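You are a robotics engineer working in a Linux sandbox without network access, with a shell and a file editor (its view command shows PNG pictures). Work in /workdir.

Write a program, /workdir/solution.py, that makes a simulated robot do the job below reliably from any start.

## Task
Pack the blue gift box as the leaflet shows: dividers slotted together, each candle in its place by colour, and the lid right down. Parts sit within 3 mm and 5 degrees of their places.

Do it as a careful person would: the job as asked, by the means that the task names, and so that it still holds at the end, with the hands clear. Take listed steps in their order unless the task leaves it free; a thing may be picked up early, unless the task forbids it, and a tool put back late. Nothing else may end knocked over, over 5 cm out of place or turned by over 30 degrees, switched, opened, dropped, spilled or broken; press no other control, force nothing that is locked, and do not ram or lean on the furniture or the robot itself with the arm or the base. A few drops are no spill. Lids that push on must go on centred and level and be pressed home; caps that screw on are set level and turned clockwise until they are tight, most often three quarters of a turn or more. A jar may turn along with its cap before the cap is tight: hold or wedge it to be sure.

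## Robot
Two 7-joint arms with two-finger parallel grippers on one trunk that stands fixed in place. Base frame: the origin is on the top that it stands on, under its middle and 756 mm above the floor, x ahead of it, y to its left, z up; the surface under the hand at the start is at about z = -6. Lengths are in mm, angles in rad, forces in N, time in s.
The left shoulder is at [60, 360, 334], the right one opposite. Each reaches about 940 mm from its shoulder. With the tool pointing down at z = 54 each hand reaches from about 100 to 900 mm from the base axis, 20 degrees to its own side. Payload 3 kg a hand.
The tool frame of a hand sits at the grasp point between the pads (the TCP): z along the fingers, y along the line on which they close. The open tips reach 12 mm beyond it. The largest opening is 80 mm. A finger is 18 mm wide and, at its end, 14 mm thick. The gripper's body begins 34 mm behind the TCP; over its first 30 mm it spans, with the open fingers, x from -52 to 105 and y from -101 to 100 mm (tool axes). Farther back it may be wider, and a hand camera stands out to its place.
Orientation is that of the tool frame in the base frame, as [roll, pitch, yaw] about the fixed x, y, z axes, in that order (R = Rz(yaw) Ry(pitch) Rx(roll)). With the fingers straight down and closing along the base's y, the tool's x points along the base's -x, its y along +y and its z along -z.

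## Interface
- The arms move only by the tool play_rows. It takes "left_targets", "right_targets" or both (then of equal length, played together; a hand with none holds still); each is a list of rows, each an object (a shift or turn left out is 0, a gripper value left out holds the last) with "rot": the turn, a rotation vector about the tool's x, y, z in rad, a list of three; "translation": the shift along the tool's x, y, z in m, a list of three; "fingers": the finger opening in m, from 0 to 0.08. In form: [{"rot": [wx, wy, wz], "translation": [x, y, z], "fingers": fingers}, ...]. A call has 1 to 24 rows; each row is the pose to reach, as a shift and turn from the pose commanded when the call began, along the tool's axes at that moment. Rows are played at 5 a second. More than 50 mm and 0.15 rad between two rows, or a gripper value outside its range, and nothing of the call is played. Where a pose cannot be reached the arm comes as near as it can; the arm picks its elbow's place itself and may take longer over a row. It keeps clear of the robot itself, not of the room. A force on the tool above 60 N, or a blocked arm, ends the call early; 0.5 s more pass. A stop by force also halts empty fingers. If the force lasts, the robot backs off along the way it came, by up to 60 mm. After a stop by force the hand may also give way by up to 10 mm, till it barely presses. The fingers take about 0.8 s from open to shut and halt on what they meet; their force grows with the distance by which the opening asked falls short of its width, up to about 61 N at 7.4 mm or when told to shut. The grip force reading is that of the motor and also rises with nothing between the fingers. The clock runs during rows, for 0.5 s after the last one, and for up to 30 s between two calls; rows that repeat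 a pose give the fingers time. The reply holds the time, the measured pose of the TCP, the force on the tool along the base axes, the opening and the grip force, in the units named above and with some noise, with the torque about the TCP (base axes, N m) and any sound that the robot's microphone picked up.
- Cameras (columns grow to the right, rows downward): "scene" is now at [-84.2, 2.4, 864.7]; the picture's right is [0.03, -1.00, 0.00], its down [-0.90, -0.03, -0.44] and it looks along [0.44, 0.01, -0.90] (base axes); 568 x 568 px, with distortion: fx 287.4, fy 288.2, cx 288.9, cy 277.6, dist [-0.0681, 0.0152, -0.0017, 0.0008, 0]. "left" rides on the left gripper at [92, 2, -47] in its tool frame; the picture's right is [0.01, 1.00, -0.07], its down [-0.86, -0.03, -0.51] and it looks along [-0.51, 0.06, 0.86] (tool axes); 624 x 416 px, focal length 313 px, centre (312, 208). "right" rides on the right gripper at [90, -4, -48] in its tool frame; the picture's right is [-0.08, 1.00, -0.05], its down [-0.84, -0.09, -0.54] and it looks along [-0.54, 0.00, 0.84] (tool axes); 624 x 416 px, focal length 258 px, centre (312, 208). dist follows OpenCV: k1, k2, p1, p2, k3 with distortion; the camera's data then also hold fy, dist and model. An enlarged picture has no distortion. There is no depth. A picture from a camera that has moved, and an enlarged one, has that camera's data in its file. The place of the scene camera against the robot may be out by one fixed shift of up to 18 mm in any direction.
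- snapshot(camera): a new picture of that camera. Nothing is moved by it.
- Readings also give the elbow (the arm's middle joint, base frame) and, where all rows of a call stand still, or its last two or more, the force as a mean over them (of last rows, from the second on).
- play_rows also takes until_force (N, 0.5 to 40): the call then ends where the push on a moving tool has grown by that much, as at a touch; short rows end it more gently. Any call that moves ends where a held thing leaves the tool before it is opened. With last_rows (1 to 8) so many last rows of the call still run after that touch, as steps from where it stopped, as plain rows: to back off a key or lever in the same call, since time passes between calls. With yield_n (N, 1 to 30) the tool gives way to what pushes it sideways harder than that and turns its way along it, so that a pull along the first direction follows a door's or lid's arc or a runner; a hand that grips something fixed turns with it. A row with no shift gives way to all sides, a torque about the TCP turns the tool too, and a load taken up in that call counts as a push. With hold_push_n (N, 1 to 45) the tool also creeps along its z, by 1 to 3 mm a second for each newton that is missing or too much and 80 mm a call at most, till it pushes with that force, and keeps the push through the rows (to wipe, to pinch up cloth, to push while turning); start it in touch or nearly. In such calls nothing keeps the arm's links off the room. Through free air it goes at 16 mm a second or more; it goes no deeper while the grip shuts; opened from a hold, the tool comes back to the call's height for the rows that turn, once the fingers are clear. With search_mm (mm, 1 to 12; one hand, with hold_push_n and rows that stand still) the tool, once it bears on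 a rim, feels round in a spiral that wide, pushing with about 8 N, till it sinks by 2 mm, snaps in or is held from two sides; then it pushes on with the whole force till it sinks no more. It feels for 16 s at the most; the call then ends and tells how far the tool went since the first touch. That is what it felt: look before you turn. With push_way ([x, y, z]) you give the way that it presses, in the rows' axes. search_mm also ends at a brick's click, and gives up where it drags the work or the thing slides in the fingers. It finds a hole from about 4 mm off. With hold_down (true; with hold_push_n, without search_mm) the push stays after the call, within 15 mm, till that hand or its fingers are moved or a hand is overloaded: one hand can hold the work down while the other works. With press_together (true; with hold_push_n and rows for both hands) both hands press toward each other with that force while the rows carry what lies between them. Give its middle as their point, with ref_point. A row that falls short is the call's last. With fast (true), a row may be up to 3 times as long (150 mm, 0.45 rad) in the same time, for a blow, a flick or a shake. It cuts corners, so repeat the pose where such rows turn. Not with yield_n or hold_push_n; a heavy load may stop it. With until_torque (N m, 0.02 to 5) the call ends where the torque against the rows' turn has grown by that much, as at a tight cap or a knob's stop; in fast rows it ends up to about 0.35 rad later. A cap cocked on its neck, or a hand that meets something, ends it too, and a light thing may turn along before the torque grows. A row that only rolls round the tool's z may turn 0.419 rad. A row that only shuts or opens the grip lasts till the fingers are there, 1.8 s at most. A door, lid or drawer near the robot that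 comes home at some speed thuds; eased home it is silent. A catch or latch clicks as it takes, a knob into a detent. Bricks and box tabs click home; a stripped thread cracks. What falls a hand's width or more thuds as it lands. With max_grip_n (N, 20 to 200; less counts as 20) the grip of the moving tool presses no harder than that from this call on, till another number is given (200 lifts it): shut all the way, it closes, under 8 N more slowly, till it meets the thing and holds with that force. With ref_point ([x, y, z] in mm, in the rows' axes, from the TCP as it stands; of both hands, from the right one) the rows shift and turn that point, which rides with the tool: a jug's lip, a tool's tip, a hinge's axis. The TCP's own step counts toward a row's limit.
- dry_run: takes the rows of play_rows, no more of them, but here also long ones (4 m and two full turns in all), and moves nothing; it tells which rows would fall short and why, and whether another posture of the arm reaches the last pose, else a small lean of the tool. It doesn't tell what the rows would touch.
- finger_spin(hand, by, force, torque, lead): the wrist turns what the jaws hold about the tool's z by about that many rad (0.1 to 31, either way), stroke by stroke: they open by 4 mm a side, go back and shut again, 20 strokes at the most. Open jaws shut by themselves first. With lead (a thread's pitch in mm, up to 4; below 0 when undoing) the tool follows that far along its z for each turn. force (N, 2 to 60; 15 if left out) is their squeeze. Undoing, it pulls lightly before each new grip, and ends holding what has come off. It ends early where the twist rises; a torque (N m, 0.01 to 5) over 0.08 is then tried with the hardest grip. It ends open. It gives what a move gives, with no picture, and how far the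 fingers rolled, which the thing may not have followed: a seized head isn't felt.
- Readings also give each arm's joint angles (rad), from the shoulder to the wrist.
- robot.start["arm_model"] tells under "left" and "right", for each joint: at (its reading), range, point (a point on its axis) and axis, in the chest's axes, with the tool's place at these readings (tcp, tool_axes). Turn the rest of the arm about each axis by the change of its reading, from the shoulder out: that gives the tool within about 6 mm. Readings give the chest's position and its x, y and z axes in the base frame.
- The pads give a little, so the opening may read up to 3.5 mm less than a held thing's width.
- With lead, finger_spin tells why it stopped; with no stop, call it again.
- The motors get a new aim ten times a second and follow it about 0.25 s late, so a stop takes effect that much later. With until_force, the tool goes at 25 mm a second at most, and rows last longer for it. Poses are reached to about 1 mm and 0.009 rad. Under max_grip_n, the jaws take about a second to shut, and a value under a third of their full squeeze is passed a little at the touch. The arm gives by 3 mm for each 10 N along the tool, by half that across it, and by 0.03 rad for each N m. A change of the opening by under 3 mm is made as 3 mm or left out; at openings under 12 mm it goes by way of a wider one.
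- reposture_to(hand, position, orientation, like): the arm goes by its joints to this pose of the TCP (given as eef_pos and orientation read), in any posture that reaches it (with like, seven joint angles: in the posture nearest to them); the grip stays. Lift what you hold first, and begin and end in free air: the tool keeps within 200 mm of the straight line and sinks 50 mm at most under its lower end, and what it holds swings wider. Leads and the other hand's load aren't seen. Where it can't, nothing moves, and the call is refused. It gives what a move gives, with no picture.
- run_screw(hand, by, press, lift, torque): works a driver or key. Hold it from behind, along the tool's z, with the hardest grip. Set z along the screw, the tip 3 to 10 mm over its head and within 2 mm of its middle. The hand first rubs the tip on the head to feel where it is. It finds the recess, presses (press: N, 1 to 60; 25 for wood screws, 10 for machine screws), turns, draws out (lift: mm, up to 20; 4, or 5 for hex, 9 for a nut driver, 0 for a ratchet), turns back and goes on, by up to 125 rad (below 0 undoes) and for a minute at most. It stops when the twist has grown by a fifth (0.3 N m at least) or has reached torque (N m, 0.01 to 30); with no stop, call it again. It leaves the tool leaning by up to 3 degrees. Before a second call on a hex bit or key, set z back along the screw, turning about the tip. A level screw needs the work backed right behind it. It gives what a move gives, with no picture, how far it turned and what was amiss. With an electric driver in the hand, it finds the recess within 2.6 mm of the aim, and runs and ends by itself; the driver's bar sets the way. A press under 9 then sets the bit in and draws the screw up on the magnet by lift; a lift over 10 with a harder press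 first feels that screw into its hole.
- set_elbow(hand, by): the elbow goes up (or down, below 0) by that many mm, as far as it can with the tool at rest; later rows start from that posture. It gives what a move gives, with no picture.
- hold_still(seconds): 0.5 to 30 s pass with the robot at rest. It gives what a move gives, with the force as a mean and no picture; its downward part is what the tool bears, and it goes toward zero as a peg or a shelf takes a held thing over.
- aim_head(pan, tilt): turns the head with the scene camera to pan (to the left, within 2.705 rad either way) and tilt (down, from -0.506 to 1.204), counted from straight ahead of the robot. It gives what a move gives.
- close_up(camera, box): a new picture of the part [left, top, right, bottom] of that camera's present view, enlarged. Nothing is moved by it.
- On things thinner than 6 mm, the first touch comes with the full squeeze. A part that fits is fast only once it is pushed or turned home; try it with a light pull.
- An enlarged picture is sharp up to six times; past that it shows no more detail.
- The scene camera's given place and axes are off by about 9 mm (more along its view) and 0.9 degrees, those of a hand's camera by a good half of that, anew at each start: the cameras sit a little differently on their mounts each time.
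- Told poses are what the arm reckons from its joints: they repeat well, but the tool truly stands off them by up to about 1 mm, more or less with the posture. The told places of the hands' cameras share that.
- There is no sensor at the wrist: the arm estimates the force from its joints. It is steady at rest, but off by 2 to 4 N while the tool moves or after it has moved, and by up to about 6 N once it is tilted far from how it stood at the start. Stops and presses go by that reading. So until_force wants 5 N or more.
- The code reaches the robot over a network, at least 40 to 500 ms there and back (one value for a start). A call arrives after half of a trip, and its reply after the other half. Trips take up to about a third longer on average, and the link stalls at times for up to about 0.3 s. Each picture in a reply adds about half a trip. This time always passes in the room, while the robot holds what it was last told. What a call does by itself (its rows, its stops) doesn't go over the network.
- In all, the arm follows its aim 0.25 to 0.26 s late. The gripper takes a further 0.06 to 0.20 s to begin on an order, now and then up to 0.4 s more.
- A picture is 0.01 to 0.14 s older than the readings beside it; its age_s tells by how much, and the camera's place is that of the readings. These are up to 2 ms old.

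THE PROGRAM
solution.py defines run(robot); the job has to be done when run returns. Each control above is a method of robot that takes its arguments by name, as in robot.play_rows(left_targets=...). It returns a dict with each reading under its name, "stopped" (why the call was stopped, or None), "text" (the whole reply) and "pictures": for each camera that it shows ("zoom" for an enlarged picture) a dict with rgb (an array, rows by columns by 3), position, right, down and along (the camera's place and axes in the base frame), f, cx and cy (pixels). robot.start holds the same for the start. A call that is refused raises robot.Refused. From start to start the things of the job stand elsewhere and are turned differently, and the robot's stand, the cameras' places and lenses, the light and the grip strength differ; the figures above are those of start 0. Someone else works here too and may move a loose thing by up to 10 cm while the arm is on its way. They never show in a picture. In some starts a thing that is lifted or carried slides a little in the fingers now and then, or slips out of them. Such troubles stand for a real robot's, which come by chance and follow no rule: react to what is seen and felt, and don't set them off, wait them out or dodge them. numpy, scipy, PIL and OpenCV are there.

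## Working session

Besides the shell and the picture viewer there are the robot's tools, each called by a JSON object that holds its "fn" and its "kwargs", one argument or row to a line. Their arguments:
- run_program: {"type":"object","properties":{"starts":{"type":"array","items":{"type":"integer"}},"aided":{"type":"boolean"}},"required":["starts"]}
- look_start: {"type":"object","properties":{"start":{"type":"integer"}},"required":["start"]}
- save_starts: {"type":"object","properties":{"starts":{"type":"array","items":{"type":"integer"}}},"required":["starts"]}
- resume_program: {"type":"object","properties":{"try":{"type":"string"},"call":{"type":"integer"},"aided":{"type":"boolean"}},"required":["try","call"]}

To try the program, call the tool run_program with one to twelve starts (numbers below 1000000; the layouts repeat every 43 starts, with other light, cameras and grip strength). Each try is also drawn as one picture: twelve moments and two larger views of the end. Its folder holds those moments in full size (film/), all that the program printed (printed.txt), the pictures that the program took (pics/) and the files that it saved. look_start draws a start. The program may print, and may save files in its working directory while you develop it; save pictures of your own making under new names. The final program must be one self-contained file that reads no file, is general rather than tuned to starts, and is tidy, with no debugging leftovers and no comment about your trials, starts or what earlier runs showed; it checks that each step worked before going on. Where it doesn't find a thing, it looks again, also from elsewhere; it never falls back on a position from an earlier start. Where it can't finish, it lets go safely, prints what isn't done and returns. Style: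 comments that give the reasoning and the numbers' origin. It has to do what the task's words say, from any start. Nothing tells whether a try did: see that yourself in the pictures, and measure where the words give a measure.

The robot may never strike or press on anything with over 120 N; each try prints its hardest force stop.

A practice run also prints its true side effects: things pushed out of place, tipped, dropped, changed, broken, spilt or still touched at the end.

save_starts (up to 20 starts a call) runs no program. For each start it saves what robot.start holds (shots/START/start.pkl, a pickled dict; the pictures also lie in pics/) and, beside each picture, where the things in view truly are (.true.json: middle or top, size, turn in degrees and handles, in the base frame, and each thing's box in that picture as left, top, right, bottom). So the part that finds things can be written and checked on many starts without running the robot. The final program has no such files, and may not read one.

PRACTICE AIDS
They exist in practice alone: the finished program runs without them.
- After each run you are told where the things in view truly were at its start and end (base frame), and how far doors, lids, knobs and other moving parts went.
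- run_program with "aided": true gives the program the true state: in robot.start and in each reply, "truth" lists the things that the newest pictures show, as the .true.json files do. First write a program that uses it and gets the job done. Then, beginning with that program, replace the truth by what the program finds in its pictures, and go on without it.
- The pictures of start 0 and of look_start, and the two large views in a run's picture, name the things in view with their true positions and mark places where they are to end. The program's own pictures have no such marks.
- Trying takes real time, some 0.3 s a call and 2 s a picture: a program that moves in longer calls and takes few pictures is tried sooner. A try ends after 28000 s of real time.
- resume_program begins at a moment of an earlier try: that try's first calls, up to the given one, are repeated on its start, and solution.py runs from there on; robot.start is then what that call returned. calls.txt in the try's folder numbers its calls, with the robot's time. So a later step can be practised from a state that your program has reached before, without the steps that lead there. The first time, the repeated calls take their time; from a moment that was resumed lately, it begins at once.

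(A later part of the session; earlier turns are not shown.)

```bash
cd /workdir && cat dev/p4_parts.py
```

```text
# ------------------------------------------------------------------- parts
# The sizes are those of a set whose box is 148.5 mm long, measured from pictures. A set may be
# some percent larger or smaller; its scale is measured on the box. Each part's frame has its
# origin under its middle, x along its length and z up.

BOARD = 10.8                           # thickness of the two boards on the bench
FLOOR, LEDGE, RIM = 2.3, 20.8, 34.1    # heights in the box; the lid comes down on the ledge
PITCH = 46.8                           # from one cell of the box to the next
CARD = 30.9                            # height of a divider, which is 2 mm thick
WAX_RADIUS, WAX = 19.5, 48.3           # a candle's radius and its height without the wick
LID_TOP = 43.4


class Shape:
    """What a kind of thing looks like. It is sought with its foot `level` mm over the bench,
    tipped over by one of the `tips` and turned by any angle between the two `turns`. Its `marks`
    are thin lines that tell its top from its foot."""

    def __init__(self, name, solids, bounds, edges, patches, count=1, level=0, tips=(0,), turns=(0, np.pi), marks=()):
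        self.name, self.solids, self.rows, self.patches = name, solids, np.vstack(edges), patches
        self.count, self.level, self.tips, self.turns, self.marks = count, level, tips, turns, marks
        self.low, self.high = np.array(bounds, float)
        self.hull = block(*bounds)
        self.corners = np.array(list(itertools.product(*zip(*bounds))), float)
        self.radius = np.linalg.norm(self.high - self.low) / 2

    def edges(self, eye):
        return self.rows

    def tipped(self, angle):
        """Its pose when tipped over sideways, with its lowest point and its middle at the origin."""
        corners = carry(turn(X * angle), self.corners * Thing.set_scale)
        return shift(*-corners.mean(0)[:2], -corners[:, 2].min()) @ turn(X * angle)

    def upended(self):
        """The move that swaps its top and its foot."""
        return shift(0, 0, self.high[2] * Thing.set_scale) @ turn(X * np.pi)


class Thing:
    """A shape at a pose. `trust` is the support that it had when last seen, nought if it is lost.
    A thing in the rack, in the box or in a hand has that as its `holder`."""
    set_scale = 1.0

    def __init__(self, shape, frame=np.eye(4)):
        self.shape, self.frame = shape, frame
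        self.trust, self.holder = 0.0, None
        self.lodged = False  # whether its height was measured, so that it need not rest on the ground

    @property
    def scale(self):
        return 1.0 if self.shape is LEAFLET else self.set_scale

    @property
    def scaled(self):
        return self.frame * ([self.scale] * 3 + [1])

    @property
    def middle(self):
        return self.corners.mean(0)

    @property
    def corners(self):
        return carry(self.scaled, self.shape.corners)

    @property
    def solids(self):
        return moved(self.frame, [planes * [1, 1, 1, self.scale] for planes in self.shape.solids])

    @property
    def spheres(self):
        """Spheres over it, in its own frame."""
        low, high = self.shape.low * self.scale, self.shape.high * self.scale
        radius = max(8, min(high - low) / 2)
        rows = [np.linspace(min(a + radius, (a + b) / 2), max(b - radius, (a + b) / 2), int(np.ceil((b - a) / radius / 1.5)))
                for a, b in zip(low, high)]
        return spheres(*rows, radius * 1.15)

    @property
    def foot(self):
        return carry(self.scaled, self.shape.rows[:, :3] if isinstance(self.shape, Candle) else self.shape.corners)[:, 2].min()

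    @property
    def upright(self):
        return self.frame[2, 2] > 0.8

    @property
    def hull(self):
        return self.shape.hull * [1, 1, 1, self.scale] @ inv(self.frame)

    def edges(self, eye):
        """Its edges in its own frame. A loose divider may lie on wood, so any step counts there."""
        rows = self.shape.edges(carry(np.linalg.inv(self.scaled), eye))
        return rows * ([1] * 9 + [0] * 3 + [1]) if self.shape in DIVIDERS and not self.holder else rows


def make_box():
    """A blue tray with a cream liner that stands out of it as a lip, bevelled at its top."""
    x, y, lip_x, lip_y, bevel, top_x, top_y, in_x, in_y = 74.25, 50.87, 71.4, 48.05, 32.3, 71.0, 47.6, 69.1, 45.7
    walls = [block([in_x, -y, 0], [x, y, LEDGE]), block([in_x, -top_y, 0], [top_x + 0.1, top_y, RIM]),
             block([-x, in_y, 0], [x, y, LEDGE]), block([-top_x, in_y, 0], [top_x, top_y + 0.1, RIM]),
             block([64.5, -4.5, 0], [in_x, 4.5, RIM])]  # the pair of ribs that guides the long divider
    return Shape("box", [block([-x, -y, 0], [x, y, FLOOR])] + walls + moved(turn(Z * np.pi), walls),
                 ([-x, -y, 0], [x, y, RIM]),
                 [loop(x, y, 0, 1, 1, BLUE, True), loop(x, y, LEDGE, 1, -1, BLUE, True),
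                  mirrored(edge([x, y, 0], [x, y, LEDGE], [-1, -1, 0], BLUE, True)),
                  loop(lip_x, lip_y, LEDGE, 1, 1, LIGHT), loop(lip_x, lip_y, bevel, 1, 1, LIGHT),
                  loop(top_x, top_y, RIM, 1, 0, LIGHT), loop(in_x, in_y, RIM, -1, 0, LIGHT),
                  loop(in_x, in_y, FLOOR, 1, 0, LIGHT)], {})


def make_lid():
    """Blue, with a crossed yellow ribbon 16 mm wide and a bow along its length."""
    x, y, top, ribbon = 74.25, 50.8, LID_TOP, 8
    return Shape("lid", [block([-x, -y, 0], [x, y, top]), block([-44, -9, top], [44, 9, top + 20])],
                 ([-x, -y, 0], [x, y, top]),
                 [loop(x, y, 0, 1, 1, BLUE, True), loop(x, y, top, 1, -1, BLUE, True),
                  mirrored(edge([x, y, 0], [x, y, top], [-1, -1, 0], BLUE, True),
                           edge([46, ribbon, top], [x, ribbon, top], -Y, YELLOW),
                           edge([ribbon, 11, top], [ribbon, y, top], -X, YELLOW),
                           edge([x, ribbon, 0], [x, ribbon, top], -Y, YELLOW),
                           edge([ribbon, y, 0], [ribbon, y, top], -X, YELLOW))],
                 {"blue": list(itertools.product([-45, 45], [-32, 32], [top]))}, level=BOARD)


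def make_divider(name, count, half, slot):
    """A card with cut corners. The long one has two slots from above, `slot` mm from its middle;
    the short one has one from below. Each slot goes half way."""
    brown = YELLOW / 2 + RED / 2
    low, high = (CARD / 2, CARD - 3) if slot else (3, CARD / 2)
    stretches = {CARD: [(0, slot - 4), (slot + 4, half - 3)] if slot else [(0, half - 3)],
                 0: [(0 if slot else 4, half - 3)]}
    edges = [edge([half, 1, 3], [half, 1, CARD - 3], [-1, -1, 0], brown, True, 2)]
    edges += [edge([a, 1, z], [b, 1, z], [0, -1, -1 if z else 1], brown, True)
              for z, spans in stretches.items() for a, b in spans]
    edges += [edge([x, 0, z], [x, 0.2, z], [-1, 0, np.sign(CARD / 2 - z)], brown, True, 0.1)  # corners, seen edge-on
              for x, z in ((half, 3), (half - 3, 0), (half, CARD - 3), (half - 3, CARD))]
    edges += [edge([slot + side * 1.3, 1, low], [slot + side * 1.3, 1, high], [side, -1, 0], brown, True)
              for side in ((-1, 1) if slot else (1,))]
    return Shape(name, [block([-half, -1, 0], [half, 1, CARD])], ([-half, -1, 0], [half, 1, CARD]),
                 [mirrored(*edges)], {"brown": list(itertools.product([-35, -12, 12, 35], [0], [20]))},
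                 count, BOARD, (0, np.pi / 2),
                 marks=[np.linspace([x, y, low + 2], [x, y, high - 2], 5) for x in {slot, -slot} for y in (1, -1)])


def make_rack():
    """The block in whose three grooves the dividers stand, on the near half of a dark board."""
    bounds = [-82, -58, 0], [82, 58, 11.3]
    return Shape("rack", [block(*bounds), block([-128, -177, -BOARD], [128, 100, 0])], bounds,
                 [loop(82, 58, 11.3, 1, 0, LIGHT + RED)],
                 {"brown": list(itertools.product([-65, 65], [-45, -20, 20], [11.3]))}, level=BOARD)


def make_board():
    """The pale wooden board that the lid lies on. Its sides may each be a tenth longer or shorter."""
    return Shape("board", [], ([-136, -133, 0], [136, 133, BOARD]), [loop(136, 133, BOARD, 1, 0, RED / 2, spacing=8)], {})


class Candle(Shape):
    def __init__(self, colour, tone):
        self.tone = tone
        angles = np.arange(36) * np.pi / 18
        out = np.c_[np.cos(angles), np.sin(angles), 0 * angles]
        rings = [np.c_[out * WAX_RADIUS + Z * z, np.cross(Z, out), -out, np.zeros((36, 4))] for z in (0.8, WAX)]
        super().__init__(f"{colour} candle", [drum(WAX_RADIUS - 0.35, 0.8, WAX), drum(1, WAX, WAX + 6)],
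                         ([-WAX_RADIUS, -WAX_RADIUS, 0], [WAX_RADIUS, WAX_RADIUS, WAX]), rings,
                         {colour: [(0, y, z) for y in (-7, 7) for z in (10, 27, 44)]},
                         2, BOARD / 2, (0, np.pi / 2), marks=[np.outer(WAX + np.arange(2.5, 6.6), Z)])
        self.hull = drum(WAX_RADIUS, 0, WAX)

    def edges(self, eye):
        """Its two rims, and the two lines along which the eye's sight grazes its side."""
        bearing, half = np.arctan2(eye[1], eye[0]), np.arccos(WAX_RADIUS / max(np.hypot(*eye[:2]), WAX_RADIUS))
        sides = [WAX_RADIUS * np.array([np.cos(a), np.sin(a), 0]) for a in (bearing - half, bearing + half)]
        rings = self.rows.copy()
        side_shows = ((eye - rings[:, :3]) * rings[:, 6:9]).sum(1) < 0
        end_shows = (eye[2] - rings[:, 2]) * (rings[:, 2] - WAX / 2) > 0
        rings[side_shows != end_shows, 9:12] = self.tone
        rings[:, 8] = np.sign(WAX / 2 - rings[:, 2])
        return np.vstack([rings] + [edge(side + 2 * Z, side + (WAX - 2) * Z, -side, self.tone) for side in sides])


# The leaflet is an A3 sheet on an easel. SHEET takes its own frame (x to the right from its
# middle, y up from its lower edge) into that of the easel, whose base is 193 mm deep.
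SHEET = shift(0, -100, 11) @ turn(X * np.radians(58.7))


def make_leaflet():
    easel = np.r_[block([-210, -100, 0], [210, 96, 264]), moved(SHEET, [np.array([[0, 0, 1, 0]])])[0]]
    shape = Shape("leaflet", [easel], ([-210, -100, 0], [210, 96, 266]),
                  [carry_edges(SHEET @ shift(0, 148.5, 0), loop(210, 148.5, 0, 1, 0, LIGHT, spacing=10)),
                   carry_edges(SHEET @ shift(124, 63, 0), loop(68, 46.5, 0, 1, 0, -LIGHT, spacing=10))],
                  {"blue": carry(SHEET, [[85, 40, 0], [160, 40, 0], [85, 92, 0], [160, 92, 0], [-70, 55, 0], [-10, 42, 0]]),
                   "white": carry(SHEET, [[100, 282, 0], [180, 282, 0], [-165, 232, 0]])},
                  turns=(-np.pi / 2 - 0.8, -np.pi / 2 + 0.8))  # it faces the robot
    shape.hull = easel
    return shape


BOX, LID, RACK, LID_BOARD, LEAFLET = make_box(), make_lid(), make_rack(), make_board(), make_leaflet()
DIVIDERS = LONG, SHORT = make_divider("long divider", 1, 68.35, PITCH / 2), make_divider("short divider", 2, 45.0, 0)
CANDLES = {"purple": Candle("purple", PURPLE), "yellow": Candle("yellow", YELLOW), "cream": Candle("cream", ANY)}
GROOVES = 43.3, 0.0, -43.3  # where the long divider and the two short ones stand across the rack
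```

```bash
cd /workdir && cat dev/p5_bench.py
```

```text
# --------------------------------------------------------------- the bench
# Limits on a thing's support. A thing that is there has 0.7 to 1; chance edges give up to 0.55.
SURE, LIKELY, GONE = 0.75, 0.58, 0.4
HALF_BENCH = np.array([400, 600])  # its top measures 800 by 1200 mm in the pictures


def lens_matrix(picture):
    return np.array([[picture["f"], 0, picture["cx"]], [0, picture.get("fy", picture["f"]), picture["cy"]], [0, 0, 1]])


def distortion(picture):
    return np.array(picture.get("dist", np.zeros(5)), float)


def around(point, half):
    return np.array([point[:2] - half, point[:2] + half])


def margin(points, by):
    return (np.asarray(points, float)[:, None] + by * np.r_[np.eye(3), -np.eye(3)]).reshape(-1, 3)


def overlap(one, other):
    """Whether two things would fill the same room: a point well inside one is within 3 mm of the
    other. The small parts may lie in the box and in the rack."""
    pairs = (one, other), (other, one)
    if any(a.shape in (BOX, RACK) and b.shape.marks for a, b in pairs):
        return False
    return any(clearance((a.corners + a.middle) / 2, 0, [b.hull]) < 3 for a, b in pairs)


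def bare(colours):
    """Where a plan view has the bench's own hue, in light or shade."""
    return (np.hypot(colours @ RED, colours @ BLUE) < 0.06) & (abs(colours @ LIGHT) < 0.6)


def mark_strengths(view, part, hiders):
    """How plainly each of a part's marks that is in sight shows as a line under 3 mm wide."""
    for mark in part.shape.marks:
        mark = carry(part.scaled, mark)
        if view.shows(mark, [part.hull, *hiders]).all():
            across = unit(np.cross(mark[-1] - mark[0], view.eye - mark[0]))
            profile = view.colours(mark[:, None] + np.outer(np.linspace(-4, 4, 33), across)).mean(0)
            left, middle, right = profile[:-16], profile[8:-8], profile[16:]
            yield (np.minimum(strength(middle - left, ANY), strength(middle - right, ANY))
                   - strength(left - right, ANY) / 2).max()


class Bench:
    """What is known of the bench and the things on it, and the looking that keeps it true."""

    def __init__(self, rig):
        self.rig = rig
        self.height = -6.0  # as the robot's description has it, until the box's foot is measured
        self.corrections = {camera: np.eye(4) for camera in rig.lenses}
        self.things = [Thing(shape) for shape in (BOX, RACK, LID, LEAFLET, LONG, SHORT, *CANDLES.values())
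                       for _ in range(shape.count)]
        self.box, self.rack, self.lid, self.leaflet = self.things[:4]
        self.rack_filled = False
        self.cloth, self.board = [], []
        self.mistakes = []  # finds that a closer look didn't bear out
        self.hints = []     # finds that were too weak to go by
        self.sightings = []  # of the box: camera, view and the edges traced in it
        first = rig.lenses["scene"]
        straight = cv2.undistort(np.asarray(first["rgb"]), lens_matrix(first), distortion(first), None,
                                 lens_matrix(dict(first, fy=first["f"])))
        self.first_view = self.view("scene", dict(first, rgb=straight))
        self.find_outline()

    def view(self, camera, picture):
        arms = self.rig.arms.values()
        return View(picture, self.corrections[camera], np.vstack([POLE[:3], *(np.r_[arm.body(), arm.column] for arm in arms)]))

    def look(self, camera, points=None):
        """A new picture, enlarged as far as the points and the lens (six times) allow."""
        lens = self.rig.lenses[camera]
        size = np.array(np.shape(lens["rgb"])[1::-1], float)
        low, high = 0 * size, size
        if points is not None:
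            arm = self.rig.arms.get(camera)
            frame = arm.tool @ arm.mount if arm else told_pose(lens) @ self.corrections[camera]
            local = np.maximum(carry(inv(frame), points), [-np.inf, -np.inf, 1])
            pixels = cv2.projectPoints(local, np.zeros(3), np.zeros(3), lens_matrix(lens), distortion(lens))[0][:, 0]
            low, high = np.clip(pixels.min(0), 0, size), np.clip(pixels.max(0), 0, size)
        half = size / 2 * max(*(high - low) / size, 1 / 6)
        middle = np.clip((low + high) / 2, half, size - half)
        reply = self.rig.call("close_up", camera=camera, box=np.r_[middle - half, middle + half].tolist())
        return self.view(camera, reply["pictures"]["zoom"])

    def plan_view(self, view):
        """A scene picture from above: places, and colours against the bench's own, which is
        taken between the arms' feet, where little stands."""
        grid = np.stack(np.meshgrid(np.arange(-140, 1000, 4), np.arange(-900, 900, 4), self.height, indexing="ij"), -1)[:, :, 0]
        colours = cv2.GaussianBlur(view.colours(grid), (0, 0), 1)
        colours -= np.median(colours[(abs(grid[..., :2] - [150, 0]) < [70, 200]).all(-1)], axis=0)
        colours[~view.holds(view.project(grid))] = -3  # black
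        return grid, colours

    def find_outline(self):
        """Fences the arms in round the bench. A wall stands at its far edge, with a ledge beyond
        its right end. Tall shelves touch its left end, from 90 mm ahead of its near edge backward."""
        grid, colours = self.plan_view(self.first_view)
        pieces = ndimage.label(ndimage.binary_opening(bare(colours), iterations=3))[0]
        ahead = pieces[(abs(grid[..., :2] - [300, 0]) < [300, 480]).all(-1)]
        middle, sides, degrees = cv2.minAreaRect(np.float32(grid[np.isin(pieces, ahead[ahead > 0])][:, :2]))
        self.outline, halves = cv2.boxPoints((middle, sides, degrees)), np.sort(sides) / 2
        depth, width = np.minimum(halves, HALF_BENCH)
        walls = np.array([[-1, 0, 0, depth - 20], [1, 0, 0, depth + 300], [0, -1, 0, width + 250], [0, 1, 0, width + 250]])
        shelves = block([-1e3, width - 35, -1e3], [125 - depth, 2e3, 2e3])
        ledge = block([depth - 230, -2e3, 350], [2e3, -width - 20, 2e3])
        self.fence = moved(flat(*middle, 0, np.radians((degrees + 45) % 90 - 45)), [*walls[:, None], shelves, ledge])
        if abs(halves / HALF_BENCH - 1).max() > 0.08:  # badly seen, so the shelves may be right beside the shoulder
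            self.fence.append(block([-1e3, 480, -1e3], [130, 2e3, 2e3]))

    def find_cloth(self):
        """The yellowest patch over 70 mm wide is the heap of cloth, unless it is the wood round
        the rack or the lid. It is kept clear of as a mound 150 mm high."""
        grid, colours = self.plan_view(self.first_view)
        warm = ndimage.binary_closing(colours @ YELLOW > 0.3, iterations=2) & (grid[..., 0] > 100)
        pieces, count = ndimage.label(ndimage.binary_opening(warm, cv2.getStructuringElement(cv2.MORPH_ELLIPSE, (17, 17))))
        self.cloth = []
        if not count:
            return
        places = grid[pieces == 1 + np.argmax(ndimage.mean(colours @ (YELLOW - RED / 2), pieces, range(1, count + 1)))]
        if all(np.linalg.norm(places.mean(0) - thing.middle) > 200 for thing in (self.rack, self.lid) if thing.trust):
            mound = drum(0, self.height, self.height + 150)
            mound[:16, 2] = 0.4
            mound[:16, 3] = -(places @ mound[:16, :3].T).max(0) - 20
            self.cloth = [mound / np.linalg.norm(mound[:, :3], axis=1, keepdims=True)]

    def find_board(self):
        """Finds the outline of the board under the lid, starting from the middle of the wood round it."""
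        view = self.look("scene", margin([self.lid.middle], 260))
        grid, colours = self.plan_view(view)
        wood = np.float32(colours @ RED > 0.2) * (np.linalg.norm(grid - self.lid.middle, axis=-1) < 260)
        share = cv2.blur(wood, (68, 68))
        middle, best = grid[share > 0.95 * share.max()].mean(0), LIKELY
        for yaw in (-0.2, 0, 0.2):
            board = Thing(LID_BOARD, flat(*middle))

            def setter(x):
                board.frame = flat(*middle) @ flat(x[0], x[1], 0, yaw + x[2]) @ np.diag([1 + x[3], 1 + x[4], 1, 1])

            adjust([(view, board)], setter, [40, 40, 0.2, 0.1, 0.1], 35, lambda _: self.hiders())
            trust = support([view], board, self.hiders()) or 0
            if trust > best:
                best, self.board = trust, [block([-139, -136, 0], [139, 136, BOARD + 1]) @ np.linalg.inv(board.frame)]

    def clearings(self, part):
        """The roomiest places of bare bench, where a part can be put down."""
        zone = np.array([[60, -480], [600, 480]])
        view = self.look("scene", list(itertools.product(*zone.T, [self.height])))
        grid, colours = self.plan_view(view)
        free = ndimage.binary_closing(bare(colours)) & ((grid[..., :2] > zone[0]) & (grid[..., :2] < zone[1])).all(-1)
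        free &= clearance(grid[:, :, None] + 8 * Z, 0, self.solids()[1:]) > 0
        room, places = 4 * ndimage.distance_transform_edt(free), []
        while room.max() > part.shape.radius and len(places) < 4:
            places.append(grid[np.unravel_index(room.argmax(), room.shape)])
            room[np.linalg.norm(grid - places[-1], axis=-1) < 100] = 0
        return places

    def known(self, *but):
        return [thing for thing in self.things if thing.trust and thing not in but]

    def hiders(self, *but):
        return [solid for thing in self.known(*but) for solid in thing.solids]

    def solids(self, *but):
        """What the arms keep clear of. Until they are found, the boards may be anywhere, and
        the leaflet anywhere along the wall."""
        standing = [thing for thing in self.known(*but) if not isinstance(thing.holder, Arm)]
        ground = self.height + (1 if self.board and self.rack.trust else BOARD)
        out = [np.array([[0, 0, 1, -ground]]), *self.board, *self.fence, *self.cloth]
        if not self.leaflet.trust:
            out.append(np.r_[self.fence[0] - [0, 0, 0, 240], [[0, 0, 1, -LEAFLET.high[2]]]])
        return out + [solid for thing in standing for solid in thing.solids]

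    def move(self, thing, frame):
        """Notes a thing's new pose; what it holds has gone along."""
        for held in self.things:
            if held.holder is thing:
                held.frame = frame @ inv(thing.frame) @ held.frame
        thing.frame = frame

    def lose(self, thing):
        self.mistakes.append(Thing(thing.shape, thing.frame))
        thing.trust = 0.0

    def ground(self, thing):
        """The height of what a thing rests on: the bench, a board or the rack."""
        if thing.lodged:
            return thing.foot
        rack, board = ([solid] * bool(self.rack.trust) for solid in self.rack.solids)
        spot = np.array([[*thing.middle[:2], self.height + BOARD / 2]])
        if thing.shape.marks and clearance(spot + BOARD * Z, 0, rack) < 0:
            return self.rack.corners[:, 2].max()
        return self.height + BOARD * (thing.shape is RACK or clearance(spot, 0, self.board + board) < 0)

    def fit_resting(self, view, thing, hiders, reach):
        """One view tells a thing's distance only to some percent. Within that, the thing is taken
        to rest on the ground, which makes its place much more exact. Returns its support."""
        lodging = self.ground(thing)
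        trust = fit([view], thing, hiders, reach) or 0
        way = thing.middle - view.eye
        slide = ((lodging if thing.lodged else self.ground(thing)) - thing.foot) / way[2]
        if trust < GONE or abs(slide) > 0.05:
            return trust
        thing.frame = shift(*way * slide) @ thing.frame
        return max(trust, fit([view], thing, hiders, 3, rise=0.1) or 0)

    def refit(self, view, thing, reach):
        """Measures a thing near where it was, and returns whether it is still there."""
        trial = copy.copy(thing)
        trust = self.fit_resting(view, trial, self.hiders(thing), reach)
        if trust >= LIKELY:
            self.move(thing, trial.frame)
            thing.trust = max(thing.trust, trust)
        return trust >= LIKELY

    def locate(self, views, part):
        """Finds a part near its last place from views from several sides, however it lies or
        leans. It is lost if it isn't there."""
        shape, hiders, best = part.shape, self.hiders(part), Thing(part.shape)

        def is_free(thing):
            return not any(overlap(thing, other) for other in self.known(part, self.box, self.leaflet) if shape is not LID)

        def guesses():
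            yield views[0], Thing(shape, part.frame)
            for level, view in itertools.product((BOARD, RIM), views):
                chart = Chart(view, around(part.middle, 60), 2.5, 1.1 * shape.radius)
                things = chart.things(shape, self.height + level, np.linspace(0, np.pi / 2, 5), (0, 2 * np.pi))
                yield from zip([view] * 3, filter(is_free, things))

        for view, thing in guesses():
            fit([view], thing, hiders, 6, 0.1)
            thing.trust = fit(views, thing, hiders, 8, 0.2) or 0
            if thing.trust > best.trust and is_free(thing):
                best = thing
            if best.trust >= SURE:
                break
        if best.trust < LIKELY:
            return self.lose(part)
        part.frame, part.trust, part.lodged = best.frame, best.trust, True

    def find_top(self, views, part):
        """Turns a part's frame over if its marks are at the other end. Returns whether the views
        tell: a mark has a strength of 0.1 or more, a plain place hardly any."""
        other_way, hiders = Thing(part.shape, part.frame @ part.shape.upended()), self.hiders(part)
        top, foot = (np.mean([found for view in views for found in mark_strengths(view, way, hiders)] or [FAINTEST])
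                     for way in (part, other_way))
        print("marks", top, foot)
        if foot > top:
            part.frame = other_way.frame
        return abs(top - foot) > FAINTEST / 2

    def measure(self, views, part, guesses, pivot, spread):
        """Measures the box and a part together, so that what the cameras' poses err by drops out.
        Most often the part is right at the first guess. If not, it is sought round each guess in
        turn, moved about the pivot by some `spread`. Chance edges can fit a later guess in one
        view, so that counts only where it fits in all. Returns the part's support."""
        box, results = self.box, []
        box_frame = raised(box.frame, self.height - box.foot)
        cameras = [(view, view.frame) for view in views[1:]]
        for guess, share in [(guesses[0], 0.15)] + [(guess, 1) for guess in guesses]:
            def setter(x, guess=guess):
                self.move(box, box_frame @ flat(*x[:4]))
                part.frame = pivot @ twist(x[4:10]) @ inv(pivot) @ guess
                for (view, frame), six in zip(cameras, x[10:].reshape(-1, 6)):
                    view.frame = about(box_frame[:3, 3], twist(six)) @ frame

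            x = adjust(list(itertools.product(views, (box, part))), setter,
                       [5, 5, 1, 0.05, *np.multiply(spread, share)] + ([1.5] * 3 + [0.004] * 3) * len(cameras), 5, self.hiders)
            trusts = [support([view], part, self.hiders(part)) for view in views]
            if guess is not guesses[0] and min(trust or 0 for trust in trusts) < LIKELY:
                continue
            trusts = [trust for trust in trusts if trust is not None] or [0]
            # A pose has to be plainly the better one if it means that the part has moved.
            results.append((np.sum(np.subtract(trusts, LIKELY)) / len(views) - 0.09 * share, np.mean(trusts), setter, x))
            if share == 1 and min(trusts) > (LIKELY + SURE) / 2:
                break
        _, trust, restore, x = max(results, key=lambda result: result[0])
        restore(x)
        box_trust = support(views, box, self.hiders(box))
        if box_trust is not None and box_trust < (GONE + LIKELY) / 2:
            box.trust = 0.0
            raise Trouble("the box isn't where it was")
        return trust

    def check(self, view):
        """Counts the loose things as lost that a view shows to be gone."""
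        for thing in self.known(self.leaflet):
            if thing.holder is None and view.grain(thing.middle) < 2:
                hiders = self.hiders(thing)
                trust = support([view], thing, hiders)
                if trust is not None and trust < GONE and (fit([view], Thing(thing.shape, thing.frame), hiders, 8) or 0) < GONE:
                    thing.trust = 0.0

    def candidates(self, chart, shape):
        """The likeliest guesses for a shape, each fitted, with its support as its trust."""
        view, reach = chart.view, 3.2 * chart.cell
        settled = [thing for thing in self.known() if thing.trust >= SURE and getattr(thing.holder, "shape", None) is not shape]
        hiders = [solid for thing in settled for solid in thing.solids]

        def grounded(thing):
            way = thing.middle - view.eye
            return Thing(shape, shift(*way * (self.ground(thing) - thing.foot) / way[2]) @ thing.frame)

        def possible(thing):
            return (cv2.pointPolygonTest(self.outline, thing.middle[:2], False) > 0
                    and view.shows(thing.middle[None] + Z, hiders)[0] and not any(overlap(thing, other) for other in settled))

        for tip in shape.tips:
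            things = map(grounded, chart.things(shape, self.height + shape.level, [tip], shape.turns))
            for thing in itertools.islice(filter(possible, things), 2 + shape.count):
                contents = []
                if shape in (BOX, RACK):
                    # They look the same both ways round, and keep the nearer way with what they hold.
                    old = self.box if shape is BOX else self.rack
                    thing.frame = thing.frame @ turn(Z * np.pi * (old.frame[:3, 0] @ thing.frame[:3, 0] < 0))
                    contents = moved(thing.frame @ inv(old.frame), [held.hull for held in self.things if held.holder is old])
                if shape is LEAFLET:
                    thing.trust = fit([view], thing, hiders, reach, 0.03) or 0
                else:
                    thing.trust = self.fit_resting(view, thing, hiders + contents, reach)
                doubted = any(wrong.shape is shape and overlap(wrong, thing) for wrong in self.mistakes)
                if thing.trust >= (SURE if doubted else LIKELY):
                    yield thing
                elif thing.trust > GONE / 2:
                    self.hints.append(thing)

    def seek(self, view, zone, shapes):
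        """Looks in a zone for those things of the shapes that are lost or doubtful."""
        def open_things(shape):
            return [thing for thing in self.things if thing.shape is shape and thing.holder is None and thing.trust < SURE]

        shapes = [shape for shape in shapes if open_things(shape)]
        if not shapes:
            return
        radius = max(shape.radius for shape in shapes)
        chart = Chart(view, zone, max(2.5, radius / 42), 1.1 * radius)
        found = [thing for shape in shapes for thing in self.candidates(chart, shape)]
        for new in sorted(found, key=lambda thing: -thing.trust):
            own = open_things(new.shape)
            rivals = [thing for thing in self.known() if thing.holder not in own and overlap(thing, new)]
            old = min(own, key=lambda thing: (thing not in rivals, thing.trust), default=None)
            if old and all(thing.trust < new.trust and thing.holder is None for thing in (old, *rivals)):
                for thing in rivals:
                    thing.trust = 0.0
                self.move(old, new.frame)
                old.trust, old.lodged = new.trust, False

    def review(self, view, zone):
        self.check(view)
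        self.seek(view, zone, [BOX, LID, RACK])
        self.seek(view, zone, [*CANDLES.values()] + [*DIVIDERS] * self.rack_filled)

    def half(self, side):
        """The zone of the bench ahead of the robot and to one side."""
        low, high = self.outline.min(0), self.outline.max(0)
        return np.array([[70, -90 if side > 0 else low[1]], [high[0] - 60, high[1] if side > 0 else 90]])

    def survey(self, side):
        (x0, y0), (x1, y1) = zone = self.half(side)
        self.review(self.look("scene", list(itertools.product([x0, x1], [y0, y1], [self.height]))), zone)

    def fill_rack(self):
        """Enters the dividers as standing in the rack's grooves, 2.6 mm over its foot."""
        if self.rack.frame[0, 1] > 0:
            self.rack.frame = self.rack.frame @ turn(Z * np.pi)
        for thing, y in zip([thing for thing in self.things if thing.shape in DIVIDERS], GROOVES):
            thing.frame = self.rack.frame @ shift(0, y * thing.scale, 2.6 * thing.scale)
            thing.holder, thing.trust = self.rack, SURE
        self.rack_filled = True

    def read_leaflet(self, camera):
        """The candles' colours in the leaflet's step 4: back row, then front row, each from the
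        left. None unless each is plain to see and each colour comes twice."""
        wax = np.array([[132, 216], [156, 211], [179, 205], [123, 200], [146, 195], [169, 190]])  # mm on the sheet
        spots = wax[:, None] + list(itertools.product(range(-6, 7, 2), range(-3, 4, 2)))
        spots = carry(SHEET, np.pad(spots, ((0, 0), (0, 0), (0, 1))))
        view = self.look(camera, margin(self.leaflet.corners, 20))
        sheet = Thing(LEAFLET, self.leaflet.frame)
        if (fit([view], sheet, self.hiders(self.leaflet), 20, 0.03) or 0) < LIKELY:
            return None
        spots = carry(sheet.frame, spots)
        if not view.shows(spots[:, 0]).all():
            return None
        colours = np.median(view.colours(spots), axis=1)
        likes = np.array([likeness(colours, colour) for colour in CANDLES])
        order = [list(CANDLES)[i] for i in likes.argmax(0)]
        return order if likes.max(0).min() > 0.15 and sorted(order) == sorted([*CANDLES] * 2) else None

    def sight_box(self, camera):
        """Adds a view of the box to those that calibrate the cameras. Returns whether it showed there."""
        view, hiders, yaw = self.look(camera, margin(self.box.corners, 30)), self.hiders(self.box), yaw_of(self.box.frame)
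        chart = Chart(view, around(self.box.middle, 50), 2.5, 1.1 * BOX.radius)
        boxes = [Thing(BOX, self.box.frame), *chart.things(BOX, self.height, [0], (yaw - 0.12, yaw + 0.13))[:3]]
        for box in boxes * 2:  # a fit that has caught on a neighbouring edge mostly comes free in a second go
            box.trust = fit([view], box, hiders, 8, 0.02) or 0
        box = max(boxes, key=lambda box: box.trust)
        if box.trust >= LIKELY:
            self.sightings.append((camera, view, trace(view, box, hiders, 2)))
            self.calibrate()
        return box.trust >= LIKELY

    def calibrate(self):
        """Finds how the cameras truly sit, the set's scale and the bench's height, such that all
        sightings show one and the same box."""
        names, views, traces = zip(*self.sightings)
        cameras, box, scale = list(dict.fromkeys(names)), Thing(BOX), Thing.set_scale
        pairs, corrections = [(view, box) for view in views], {}

        def setter(x):
            box.frame, Thing.set_scale = self.box.frame @ flat(*x[:4]), 1 + x[4]
            moves = [twist(six) for six in x[5:].reshape(-1, 6)]
            corrections.update(zip(cameras, moves))
            for camera, view, own in zip(names, views, moves[len(cameras):]):
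                view.frame = view.told @ corrections[camera] @ own

        # The spreads of each camera, and of the arm in each view, are those of the robot's description.
        errors = [(14, 0.016) if camera == "scene" else (6, 0.009) for camera in cameras] + [(0.5, 0.0012)] * len(views)
        spread = np.r_[20, 20, 20, 0.05, 0.03, np.repeat(errors, 3)]
        x = np.zeros(len(spread))
        for reach in (30, 10, 4, 2):
            x = solve(pairs, traces, setter, spread, x, reach)
        adjust(pairs, setter, spread, 2, lambda _: self.hiders(self.box), x)
        if min(support([view], box, self.hiders(self.box)) or 0 for view in views) < GONE or abs(x / spread).max() > 5:
            Thing.set_scale, self.sightings, self.box.trust = scale, [], 0.0
            raise Trouble("the views of the box don't agree")
        for arm in self.rig.arms.values():
            if arm.name in corrections:
                arm.mount = arm.mount @ inv(self.corrections[arm.name]) @ corrections[arm.name]
        self.corrections.update(corrections)
        self.box.frame, self.height = box.frame, box.frame[2, 3]
        self.first_view.frame = self.first_view.told @ self.corrections["scene"]
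```

```bash
cd /workdir && sed -n 1,360p dev/p6_job.py
```

```text
# ------------------------------------------------------------------- grips

CARRY = 95   # a carried part's foot over the bench: 20 mm over the lid's bow, the highest part
REGRIP = 6   # the cost of a grip that has to be changed before the part can be packed

Grip = collections.namedtuple("Grip", "drawback tool width force", defaults=[40])  # `tool` is in the part's frame
Reach = collections.namedtuple("Reach", "cost arm frame grip opening posture")  # of a part at `frame`


@functools.cache
def likenesses(shape):
    """The turns after which a part is the same."""
    count = 24 if isinstance(shape, Candle) else 2
    return np.array([turn(Z * 2 * np.pi * k / count) for k in range(count)])


def packing_grips(shape):
    """The grips from above that a part can be packed with, upright or tilted along the fingers'
    faces. A candle stands 17 mm out of the box, so the tips' lower corner may reach 13.5 mm down."""
    scale = Thing.set_scale
    if shape is LID:
        places, height, width = [0], LID_TOP * scale + 14, 18 * scale   # by the knot: it is too wide for the jaws
    elif shape is LONG:
        places, height, width = [0, -42, 42, -52, 52], CARD * scale - 3, 2
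    elif shape is SHORT:
        places, height, width = [-15, 15, -27, 27], CARD * scale - 3, 2   # beside the long one that it crosses
    else:
        places, height, width = [0], WAX * scale - 1.5, 2 * WAX_RADIUS * scale
    return [Grip(4 * abs(tilt) + abs(x) / 25,
                 shift(x * scale, 0, height + 12 * np.cos(tilt) + 9 * abs(np.sin(tilt)) - 12) @ DOWN @ turn(Y * tilt), width)
            for tilt in np.linspace(-1, 1, 11) for x in places]


@functools.cache
def other_grips(shape):
    """Grips for a part that lies, stands on its head or stands awkwardly. A candle is taken
    across and firmly, less deep where it lies low, or by its two ends; a divider by an end, or
    where it lies flat by its two edges, as gently as the jaws can."""
    scale, tops = Thing.set_scale, packing_grips(shape)
    if shape is LID:
        return tops
    grips = tops + [grip._replace(tool=shape.upended() @ grip.tool) for grip in tops]
    for side in (1, -1):
        def at(x, z, tilt):
            return shift(side * x, 0, z * scale) @ DOWN @ turn(Y * side * tilt)

        if shape in DIVIDERS:
            end = shape.high[0] * scale - 12
            grips += [Grip(2 * tilt, at(end + 6, CARD - 6, tilt), 2) for tilt in (1.0, 1.15, 1.3)]
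            grips += [Grip(abs(x) / 30, shift(x, 0, CARD / 2 * scale) @ turn(X * side * np.pi / 2) @ shift(0, 0, -16), CARD * scale, 20)
                      for x in np.linspace(-end, end, 6)]
            continue
        grips.append(Grip(5, at(15, WAX / 2, np.pi / 2), WAX * scale))
        for short, z, notch in itertools.product((3, 7, 10), range(0, 50, 7), range(-18, 19)):
            tool = at(short, z, np.pi / 2 + notch / 16)
            axis = carry(inv(tool), np.outer(np.arange(WAX * scale), Z))
            touch = np.flatnonzero((abs(axis[:, 0]) < 9) & (abs(axis[:, 2] - 2) < 8))  # where the pads lie on it
            if len(touch) >= 6:
                # Held far from its middle it swivels by its own weight. Every third notch of
                # tilt will mostly do; those between are for tight corners.
                drawback = short / 8 + 20 / len(touch) + abs(touch.mean() - 21) / 7 - 1 + 4 * bool(notch % 3)
                grips.append(Grip(drawback, tool, 2 * WAX_RADIUS * scale, 60))
    # The gripper's body, 34 mm behind the TCP, has to stay off the part.
    return [grip for grip in grips if carry(inv(grip.tool), shape.rows[:, :3] * scale)[:, 2].min() > -31]


class Planner:
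    """Chooses hand, grip and postures for a part. Costs are as in Chain.strain: under 2 is easy."""

    def __init__(self, bench, part, seats):
        self.bench, self.part, self.seats = bench, part, seats
        self.others, self.all = bench.solids(part), bench.solids()

    def reach(self, arm, frames, grip, opening, way, room, limit):
        """The easiest way to have a grip, or its like, on the part at one of the frames, with the
        hand `room` mm clear of other things; `way(tool, mm)` leads away from there. None if all
        cost more than the limit."""
        frames = np.reshape([frame @ likenesses(self.part.shape) for frame in frames], (-1, 4, 4))
        frames = frames[(frames @ grip.tool)[:, 2, 2] < -0.2]
        rooms = np.full(len(frames), np.inf)
        for by in (0, 12, 30, HOVER):
            if len(frames):
                rooms = np.minimum(rooms, arm.hand_room(way(frames @ grip.tool, by), self.others, opening))
                frames, rooms = frames[rooms > room], rooms[rooms > room]
        best = None
        for frame, room in zip(frames, rooms):
            tool = frame @ grip.tool
            cost = 3 * np.exp(-room / 3) + 2 * arm.failures_near(tool)
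            if cost + 0.3 < limit:
                strain, posture = arm.plan([way(tool, HOVER), tool], self.all)
                if cost + strain < limit:
                    limit = cost + strain
                    best = Reach(limit, arm, frame, grip, opening, posture)
        return best

    def take(self, arm, grip, limit):
        return (self.reach(arm, [self.part.frame], grip, grip.width + 16, backed, 1, limit)
                or self.reach(arm, [self.part.frame], grip, grip.width + 10, backed, 1, limit))

    def put(self, arm, grip, frames, room, limit=20):
        return self.reach(arm, frames, grip, max(13, grip.width + 6), raised, room, limit)

    @remembered
    def packing_costs(self, arm):
        """(cost, grip) for the grips with which an arm can pack the part with ease."""
        puts = (self.put(arm, grip, self.seats, 2, 6) for grip in packing_grips(self.part.shape))
        return [(put.cost + put.grip.drawback, put.grip) for put in puts if put]

    def receptions(self, giver, held):
        """(cost, likeness, grip), cheapest first: the packing grips that the other hand has room
        for while the part is held."""
        sames, options = likenesses(self.part.shape), []
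        hand = carry_spheres(held.tool, hand_spheres(held.width + 16, giver.mount))
        for cost, grip in self.packing_costs(giver.other):
            other = hand_spheres(grip.width + 16, giver.other.mount)
            rooms = np.min([sphere_gap(*swept(backed(sames @ grip.tool, by), other), hand) - more
                            for by, more in ((0, 0), (20, 0), (HOVER, ELBOW_ROOM))], axis=0)
            options += [(cost + 8 * np.exp(-room / 8), same, grip) for room, same in zip(rooms, sames) if room > 3]
        return sorted(options, key=lambda option: option[0])

    def fetch(self):
        """(take, put): how a hand can take the part, and with that grip put it in a seat.
        Either is None where there is no such way."""
        shape, best, limit = self.part.shape, (None, None), 40
        options = ([(grip.drawback, grip, True) for grip in packing_grips(shape)]
                   + [(grip.drawback + REGRIP, grip, False) for grip in other_grips(shape)])
        options.sort(key=lambda option: option[0])
        for (cost, grip, packs), arm in itertools.product(options, self.bench.rig.arms.values()):
            # A hand that reaches far across drives the other arm from its own ground.
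            cost += (min(0, arm.side * self.part.middle[1]) / 140) ** 2
            take = cost + 1.5 < limit and self.take(arm, grip, limit - cost - 1)
            if not take:
                continue
            cost += take.cost
            if packs:
                put = self.put(arm, grip, self.seats, 2, limit - cost)
                cost += put.cost if put else np.inf
            else:
                put = None
                cost += min([option[0] / 2 for option in self.receptions(arm, grip)] + [REGRIP])
            if cost < limit:
                best, limit = (take, put), cost
        return best

    def exchange(self, giver):
        """(give, take): how the other hand can take the part over in the air, with a grip that it
        can be packed with. None if there is no way."""
        taker, held, best, limit = giver.other, Grip(0, giver.grip, giver.width), None, 25
        for outlay, same, grip in self.receptions(giver, held)[:10]:
            for frame in self.meetings(giver, held.tool, same @ grip.tool):
                tool = frame @ same @ grip.tool
                cost = outlay + 3 * taker.failures_near(tool) + tool[2, 3] / 100  # low is better, should it fall
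                if cost + 2 > limit or min(giver.hand_room(frame @ held.tool, self.all, 80), taker.hand_room(tool, self.all, 80)) < 20:
                    continue
                strain, posture = giver.plan([frame @ held.tool, backed(frame @ held.tool, HOVER)], self.all)
                if cost + strain + 1 < limit:
                    _, centres, radii = giver.chain.links(posture)
                    more, other_posture = taker.plan([backed(tool, HOVER), tool], self.all, np.c_[centres[0], radii + ELBOW_ROOM - 20])
                    if cost + strain + more < limit:
                        limit = cost + strain + more
                        best = (Reach(strain, giver, frame, held, held.width + 16, posture),
                                Reach(more, taker, frame @ same, grip, grip.width + 16, other_posture))
        return best

    def meetings(self, giver, first, second):
        """Frames for the part midway between the arms, such that the two tools on it (poses in
        its own frame) come from above, each from its own side."""
        across = unit(giver.side * (second - first)[:3, 2])
        ahead = unit(np.cross((first + second)[:3, 2] + 0.01 * first[:3, 0], across))
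        between = pose(np.c_[ahead, across, np.cross(ahead, across)], (first + second)[:3, 3] / 2)
        return [shift(x, 0, self.bench.height + z) @ turn(Y * pitch) @ turn(X * roll) @ inv(between)
                for x, z in ((360, 170), (420, 280)) for pitch in (0, -0.6) for roll in (0, -0.4, 0.4)]

    def rest(self, arm):
        """How the held part can be stood up in a clearing, or failing that laid down there."""
        shape, places = self.part.shape, self.bench.clearings(self.part)
        for tip in (0, np.pi / 2, -np.pi / 2, np.pi):
            yaws = [0] if isinstance(shape, Candle) and not tip else np.arange(0, np.pi, 0.4)
            frames = [flat(*place, yaw) @ shape.tipped(tip) for place in places for yaw in yaws]
            if put := self.put(arm, Grip(0, arm.grip, arm.width), frames, -3):
                return put
        raise Trouble(f"the {shape.name} can't be put down as it is held")


# ----------------------------------------------------------------- the job

TRIES = 12  # rounds without progress after which the job is given up


class Step:
    """One part's seat, as a pose in the box's frame, and the leaflet's picture that shows it.
    It is `checked` once its part was seen to sit there."""

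    def __init__(self, picture, shape, x, y, z, yaw=0.0):
        self.picture, self.shape, self.part, self.checked = picture, shape, None, False
        self.seat = flat(*np.multiply([x * PITCH, y * PITCH, z], Thing.set_scale), yaw)


class Packer:
    def __init__(self, robot):
        self.rig = Rig(robot)
        self.bench = Bench(self.rig)
        self.arms = list(self.rig.arms.values())
        self.calibrated, self.steps = [], []
        self.fetches, self.insertions = collections.Counter(), collections.Counter()  # for each part
        self.missing = set()  # things that were looked for in vain

    # Going about

    def go(self, arm, tool, posture):
        """Goes to a pose; if the other arm is in the way, that one makes room."""
        try:
            arm.travel(tool, posture, self.bench.solids())
        except Blocked:
            self.park(arm.other, arm.body(posture))
            arm.travel(tool, posture, self.bench.solids())

    def go_to_any(self, arm, tools, keep_off=NO_SPHERES):
        """Goes to the first of the poses that can be held with ease. Returns whether it did.
        With no way to five such poses, the arm is taken to be hemmed in."""
        solids, beside = self.bench.solids(), np.r_[arm.other.body(), keep_off]
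        plans = ((tool, *arm.plan([tool], solids, beside + [0, 0, 0, ELBOW_ROOM - 20]))
                 for tool in tools if arm.hand_room(tool, solids, 80) > 15)
        easy = ((tool, posture) for tool, cost, posture in plans if cost < 6 and apart(arm.body(posture), beside) > ELBOW_ROOM)
        for tool, posture in itertools.islice(easy, 5):
            with contextlib.suppress(Blocked):
                arm.travel(tool, posture, solids)
                if not arm.part and arm.gap < 75:
                    arm.fingers(80)  # out of its own camera's sight
                return True
        return False

    def park(self, arm, keep_off=NO_SPHERES):
        """High on its own side: out of the head's sight, with its own camera looking round its foot.
        If the other arm hems it in, that one goes first."""
        places = list(itertools.product((330, 480, 620), (320, 450), range(520, 200, -50)))
        for mover in (arm, arm.other, arm):
            tools = [flat(x, mover.side * y, z, -mover.side * 2.2) @ DOWN for z, x, y in places]
            if self.go_to_any(mover, tools, keep_off if mover is arm else NO_SPHERES) and mover is arm:
                return
        raise Blocked(f"the {arm.name} arm can't get out of the way")

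    def park_both(self):
        for arm in sorted(self.arms, key=lambda arm: -arm.side * arm.tool[1, 3]):
            with contextlib.suppress(Blocked):
                self.park(arm)

    def withdraw(self, arm):
        """The hands may start close to the wall and the leaflet: up and straight back comes first."""
        arm.line(raised(arm.aim, max(0, 330 - arm.aim[2, 3])), 40)
        arm.line(shift(min(0, 400 - arm.aim[0, 3]), 0, 0) @ arm.aim, 40)

    def send_camera(self, point, poses):
        """Sends an empty hand to the first of `poses(arm)` that it can get to: the hand nearer to a
        point if it can. Returns its camera's name, or None."""
        arms = sorted((arm for arm in self.arms if not arm.part), key=lambda arm: -arm.side * point[1])
        for arm in arms:
            if arm.side * arm.other.tool[1, 3] > min(0, arm.side * point[1]) - 250:
                with contextlib.suppress(Blocked):
                    self.park(arm.other)
            if self.go_to_any(arm, poses(arm)):
                return arm.name
        return None

    # Finding things

    def overview(self, point):
        """Looks over the bench round a point with a hand's camera."""
        point = np.r_[point[:2], self.bench.height]
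        camera = self.send_camera(point, lambda arm: [arm.looking(point, -arm.side * yaw, 380) for yaw in (2.2, 1.6, 0.8, 0)])
        if camera:
            self.bench.review(self.bench.look(camera), around(point, 200))

    def look_round(self, thing, border):
        """Close views of a thing from up to three sides, from where least of it is hidden."""
        bench, middle, views = self.bench, thing.middle, []
        spots, hiders = carry(thing.scaled, thing.shape.rows[::3, :3]), bench.hiders(thing)
        columns = np.vstack([arm.column for arm in self.arms])
        stands = (210, 0), (210, 0.3), (290, 0), (240, -0.35), (330, -0.45), (260, 0.9)  # distance and tilt

        def poses(arm):
            options = []
            for yaw, (distance, tilt) in itertools.product(np.arange(0, 6.2, 0.35), stands):
                tool = arm.looking(middle, yaw + self.fetches[thing], distance, tilt)
                eye = (tool @ arm.mount)[:3, 3]
                new = min([0.8] + [np.linalg.norm(unit(eye - middle) - unit(view.eye - middle)) for view in views])
                if new > 0.3:
                    hidden = cuts(hiders, spots, eye - spots) | screened(columns, spots, eye)
                    options.append((hidden.mean() - new + distance / 400 + abs(tilt) / 3, tool))
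            return [tool for _, tool in sorted(options, key=lambda option: option[0])]

        while len(views) < 3 and (camera := self.send_camera(middle, poses)):
            views.append(bench.look(camera, margin(thing.corners, border)))
        if not views:
            raise Trouble(f"no camera gets near the {thing.shape.name}")
        return views

    def examine(self, part):
        """Measures how a part lies and which way round. Returns whether it is there."""
        views = self.look_round(part, 45)
        self.bench.locate(views, part)
        if part.trust and part.shape.marks and not self.bench.find_top(views, part):
            raise Trouble(f"it doesn't show which way round the {part.shape.name} is")
        return bool(part.trust)

    def search(self, found):
        """Looks from one place after another, until `found()`."""
        bench = self.bench
        self.park_both()
        for arm in self.arms:
            if bench.leaflet.trust < SURE:
                (_, y0), (x1, y1) = bench.half(arm.side)
                zone = [[x1 - 250, y0], [x1, y1]]
                bench.seek(bench.look("scene", margin([[x1 - 100, y, 130] for y in (y0, y1)], 170)), zone, [LEAFLET])
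        for arm in self.arms:
            bench.survey(arm.side)
        for arm in self.arms:
            if not found():
                bench.review(bench.look(arm.name), bench.half(arm.side))
        bench.find_cloth()
        for x, y in ((200, 330), (330, 60), (480, 380), (130, 100), (300, 520)):
            for arm in self.arms:
                if not found():
                    self.overview(np.array([x, arm.side * y]))

    def find(self, thing):
        """Looks for a lost thing round its last place, then everywhere. A part that leans or has
        fallen into the box shows only weakly from afar, so the likeliest places get a close look."""
        bench, last = self.bench, raised(thing.frame, self.bench.height + BOARD - thing.foot)
        bench.hints, seen_before = [], thing.middle[0] > 50
        if seen_before:
            self.overview(thing.middle)
        if seen_before and not thing.trust and thing.shape not in (BOX, RACK):
            thing.frame = last
            self.examine(thing)
        if not thing.trust:
            self.search(lambda: thing.trust)
        hints = sorted((hint for hint in bench.hints if hint.shape is thing.shape), key=lambda hint: -hint.trust)
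        hints = [hint for i, hint in enumerate(hints) if not any(overlap(hint, better) for better in hints[:i])]
        for frame in [hint.frame for hint in hints[:3]] + [raised(bench.box.frame, LEDGE)]:
            if not thing.trust and thing.shape not in (BOX, RACK):
                thing.frame = frame
                self.examine(thing)
        if not thing.trust:
            self.missing.add(thing)
            raise Trouble(f"the {thing.shape.name} wasn't found")

    # Getting ready

    def calibrate(self, arm):
        """The box is looked at from three sides, from above, from afar and aslant: the turns show
        where the camera sits on the hand, the distances show the box's true size."""
        bench, seen = self.bench, 0
        changes = sorted(itertools.product((0, -0.3, 0.3, -0.6, 0.6), (0, 60, 120, 200)),
                         key=lambda change: abs(change[0]) + change[1] / 150)
        for yaw, distance, tilt in ((2.4, 200, 0), (0.8, 200, 0), (-0.8, 200, 0), (0.8, 220, 0.45),
                                    (0.8, 340, 0), (1.6, 340, -0.4)):
            if self.go_to_any(arm, [arm.looking(bench.box.middle, -arm.side * (yaw + more), distance + farther, tilt)
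```

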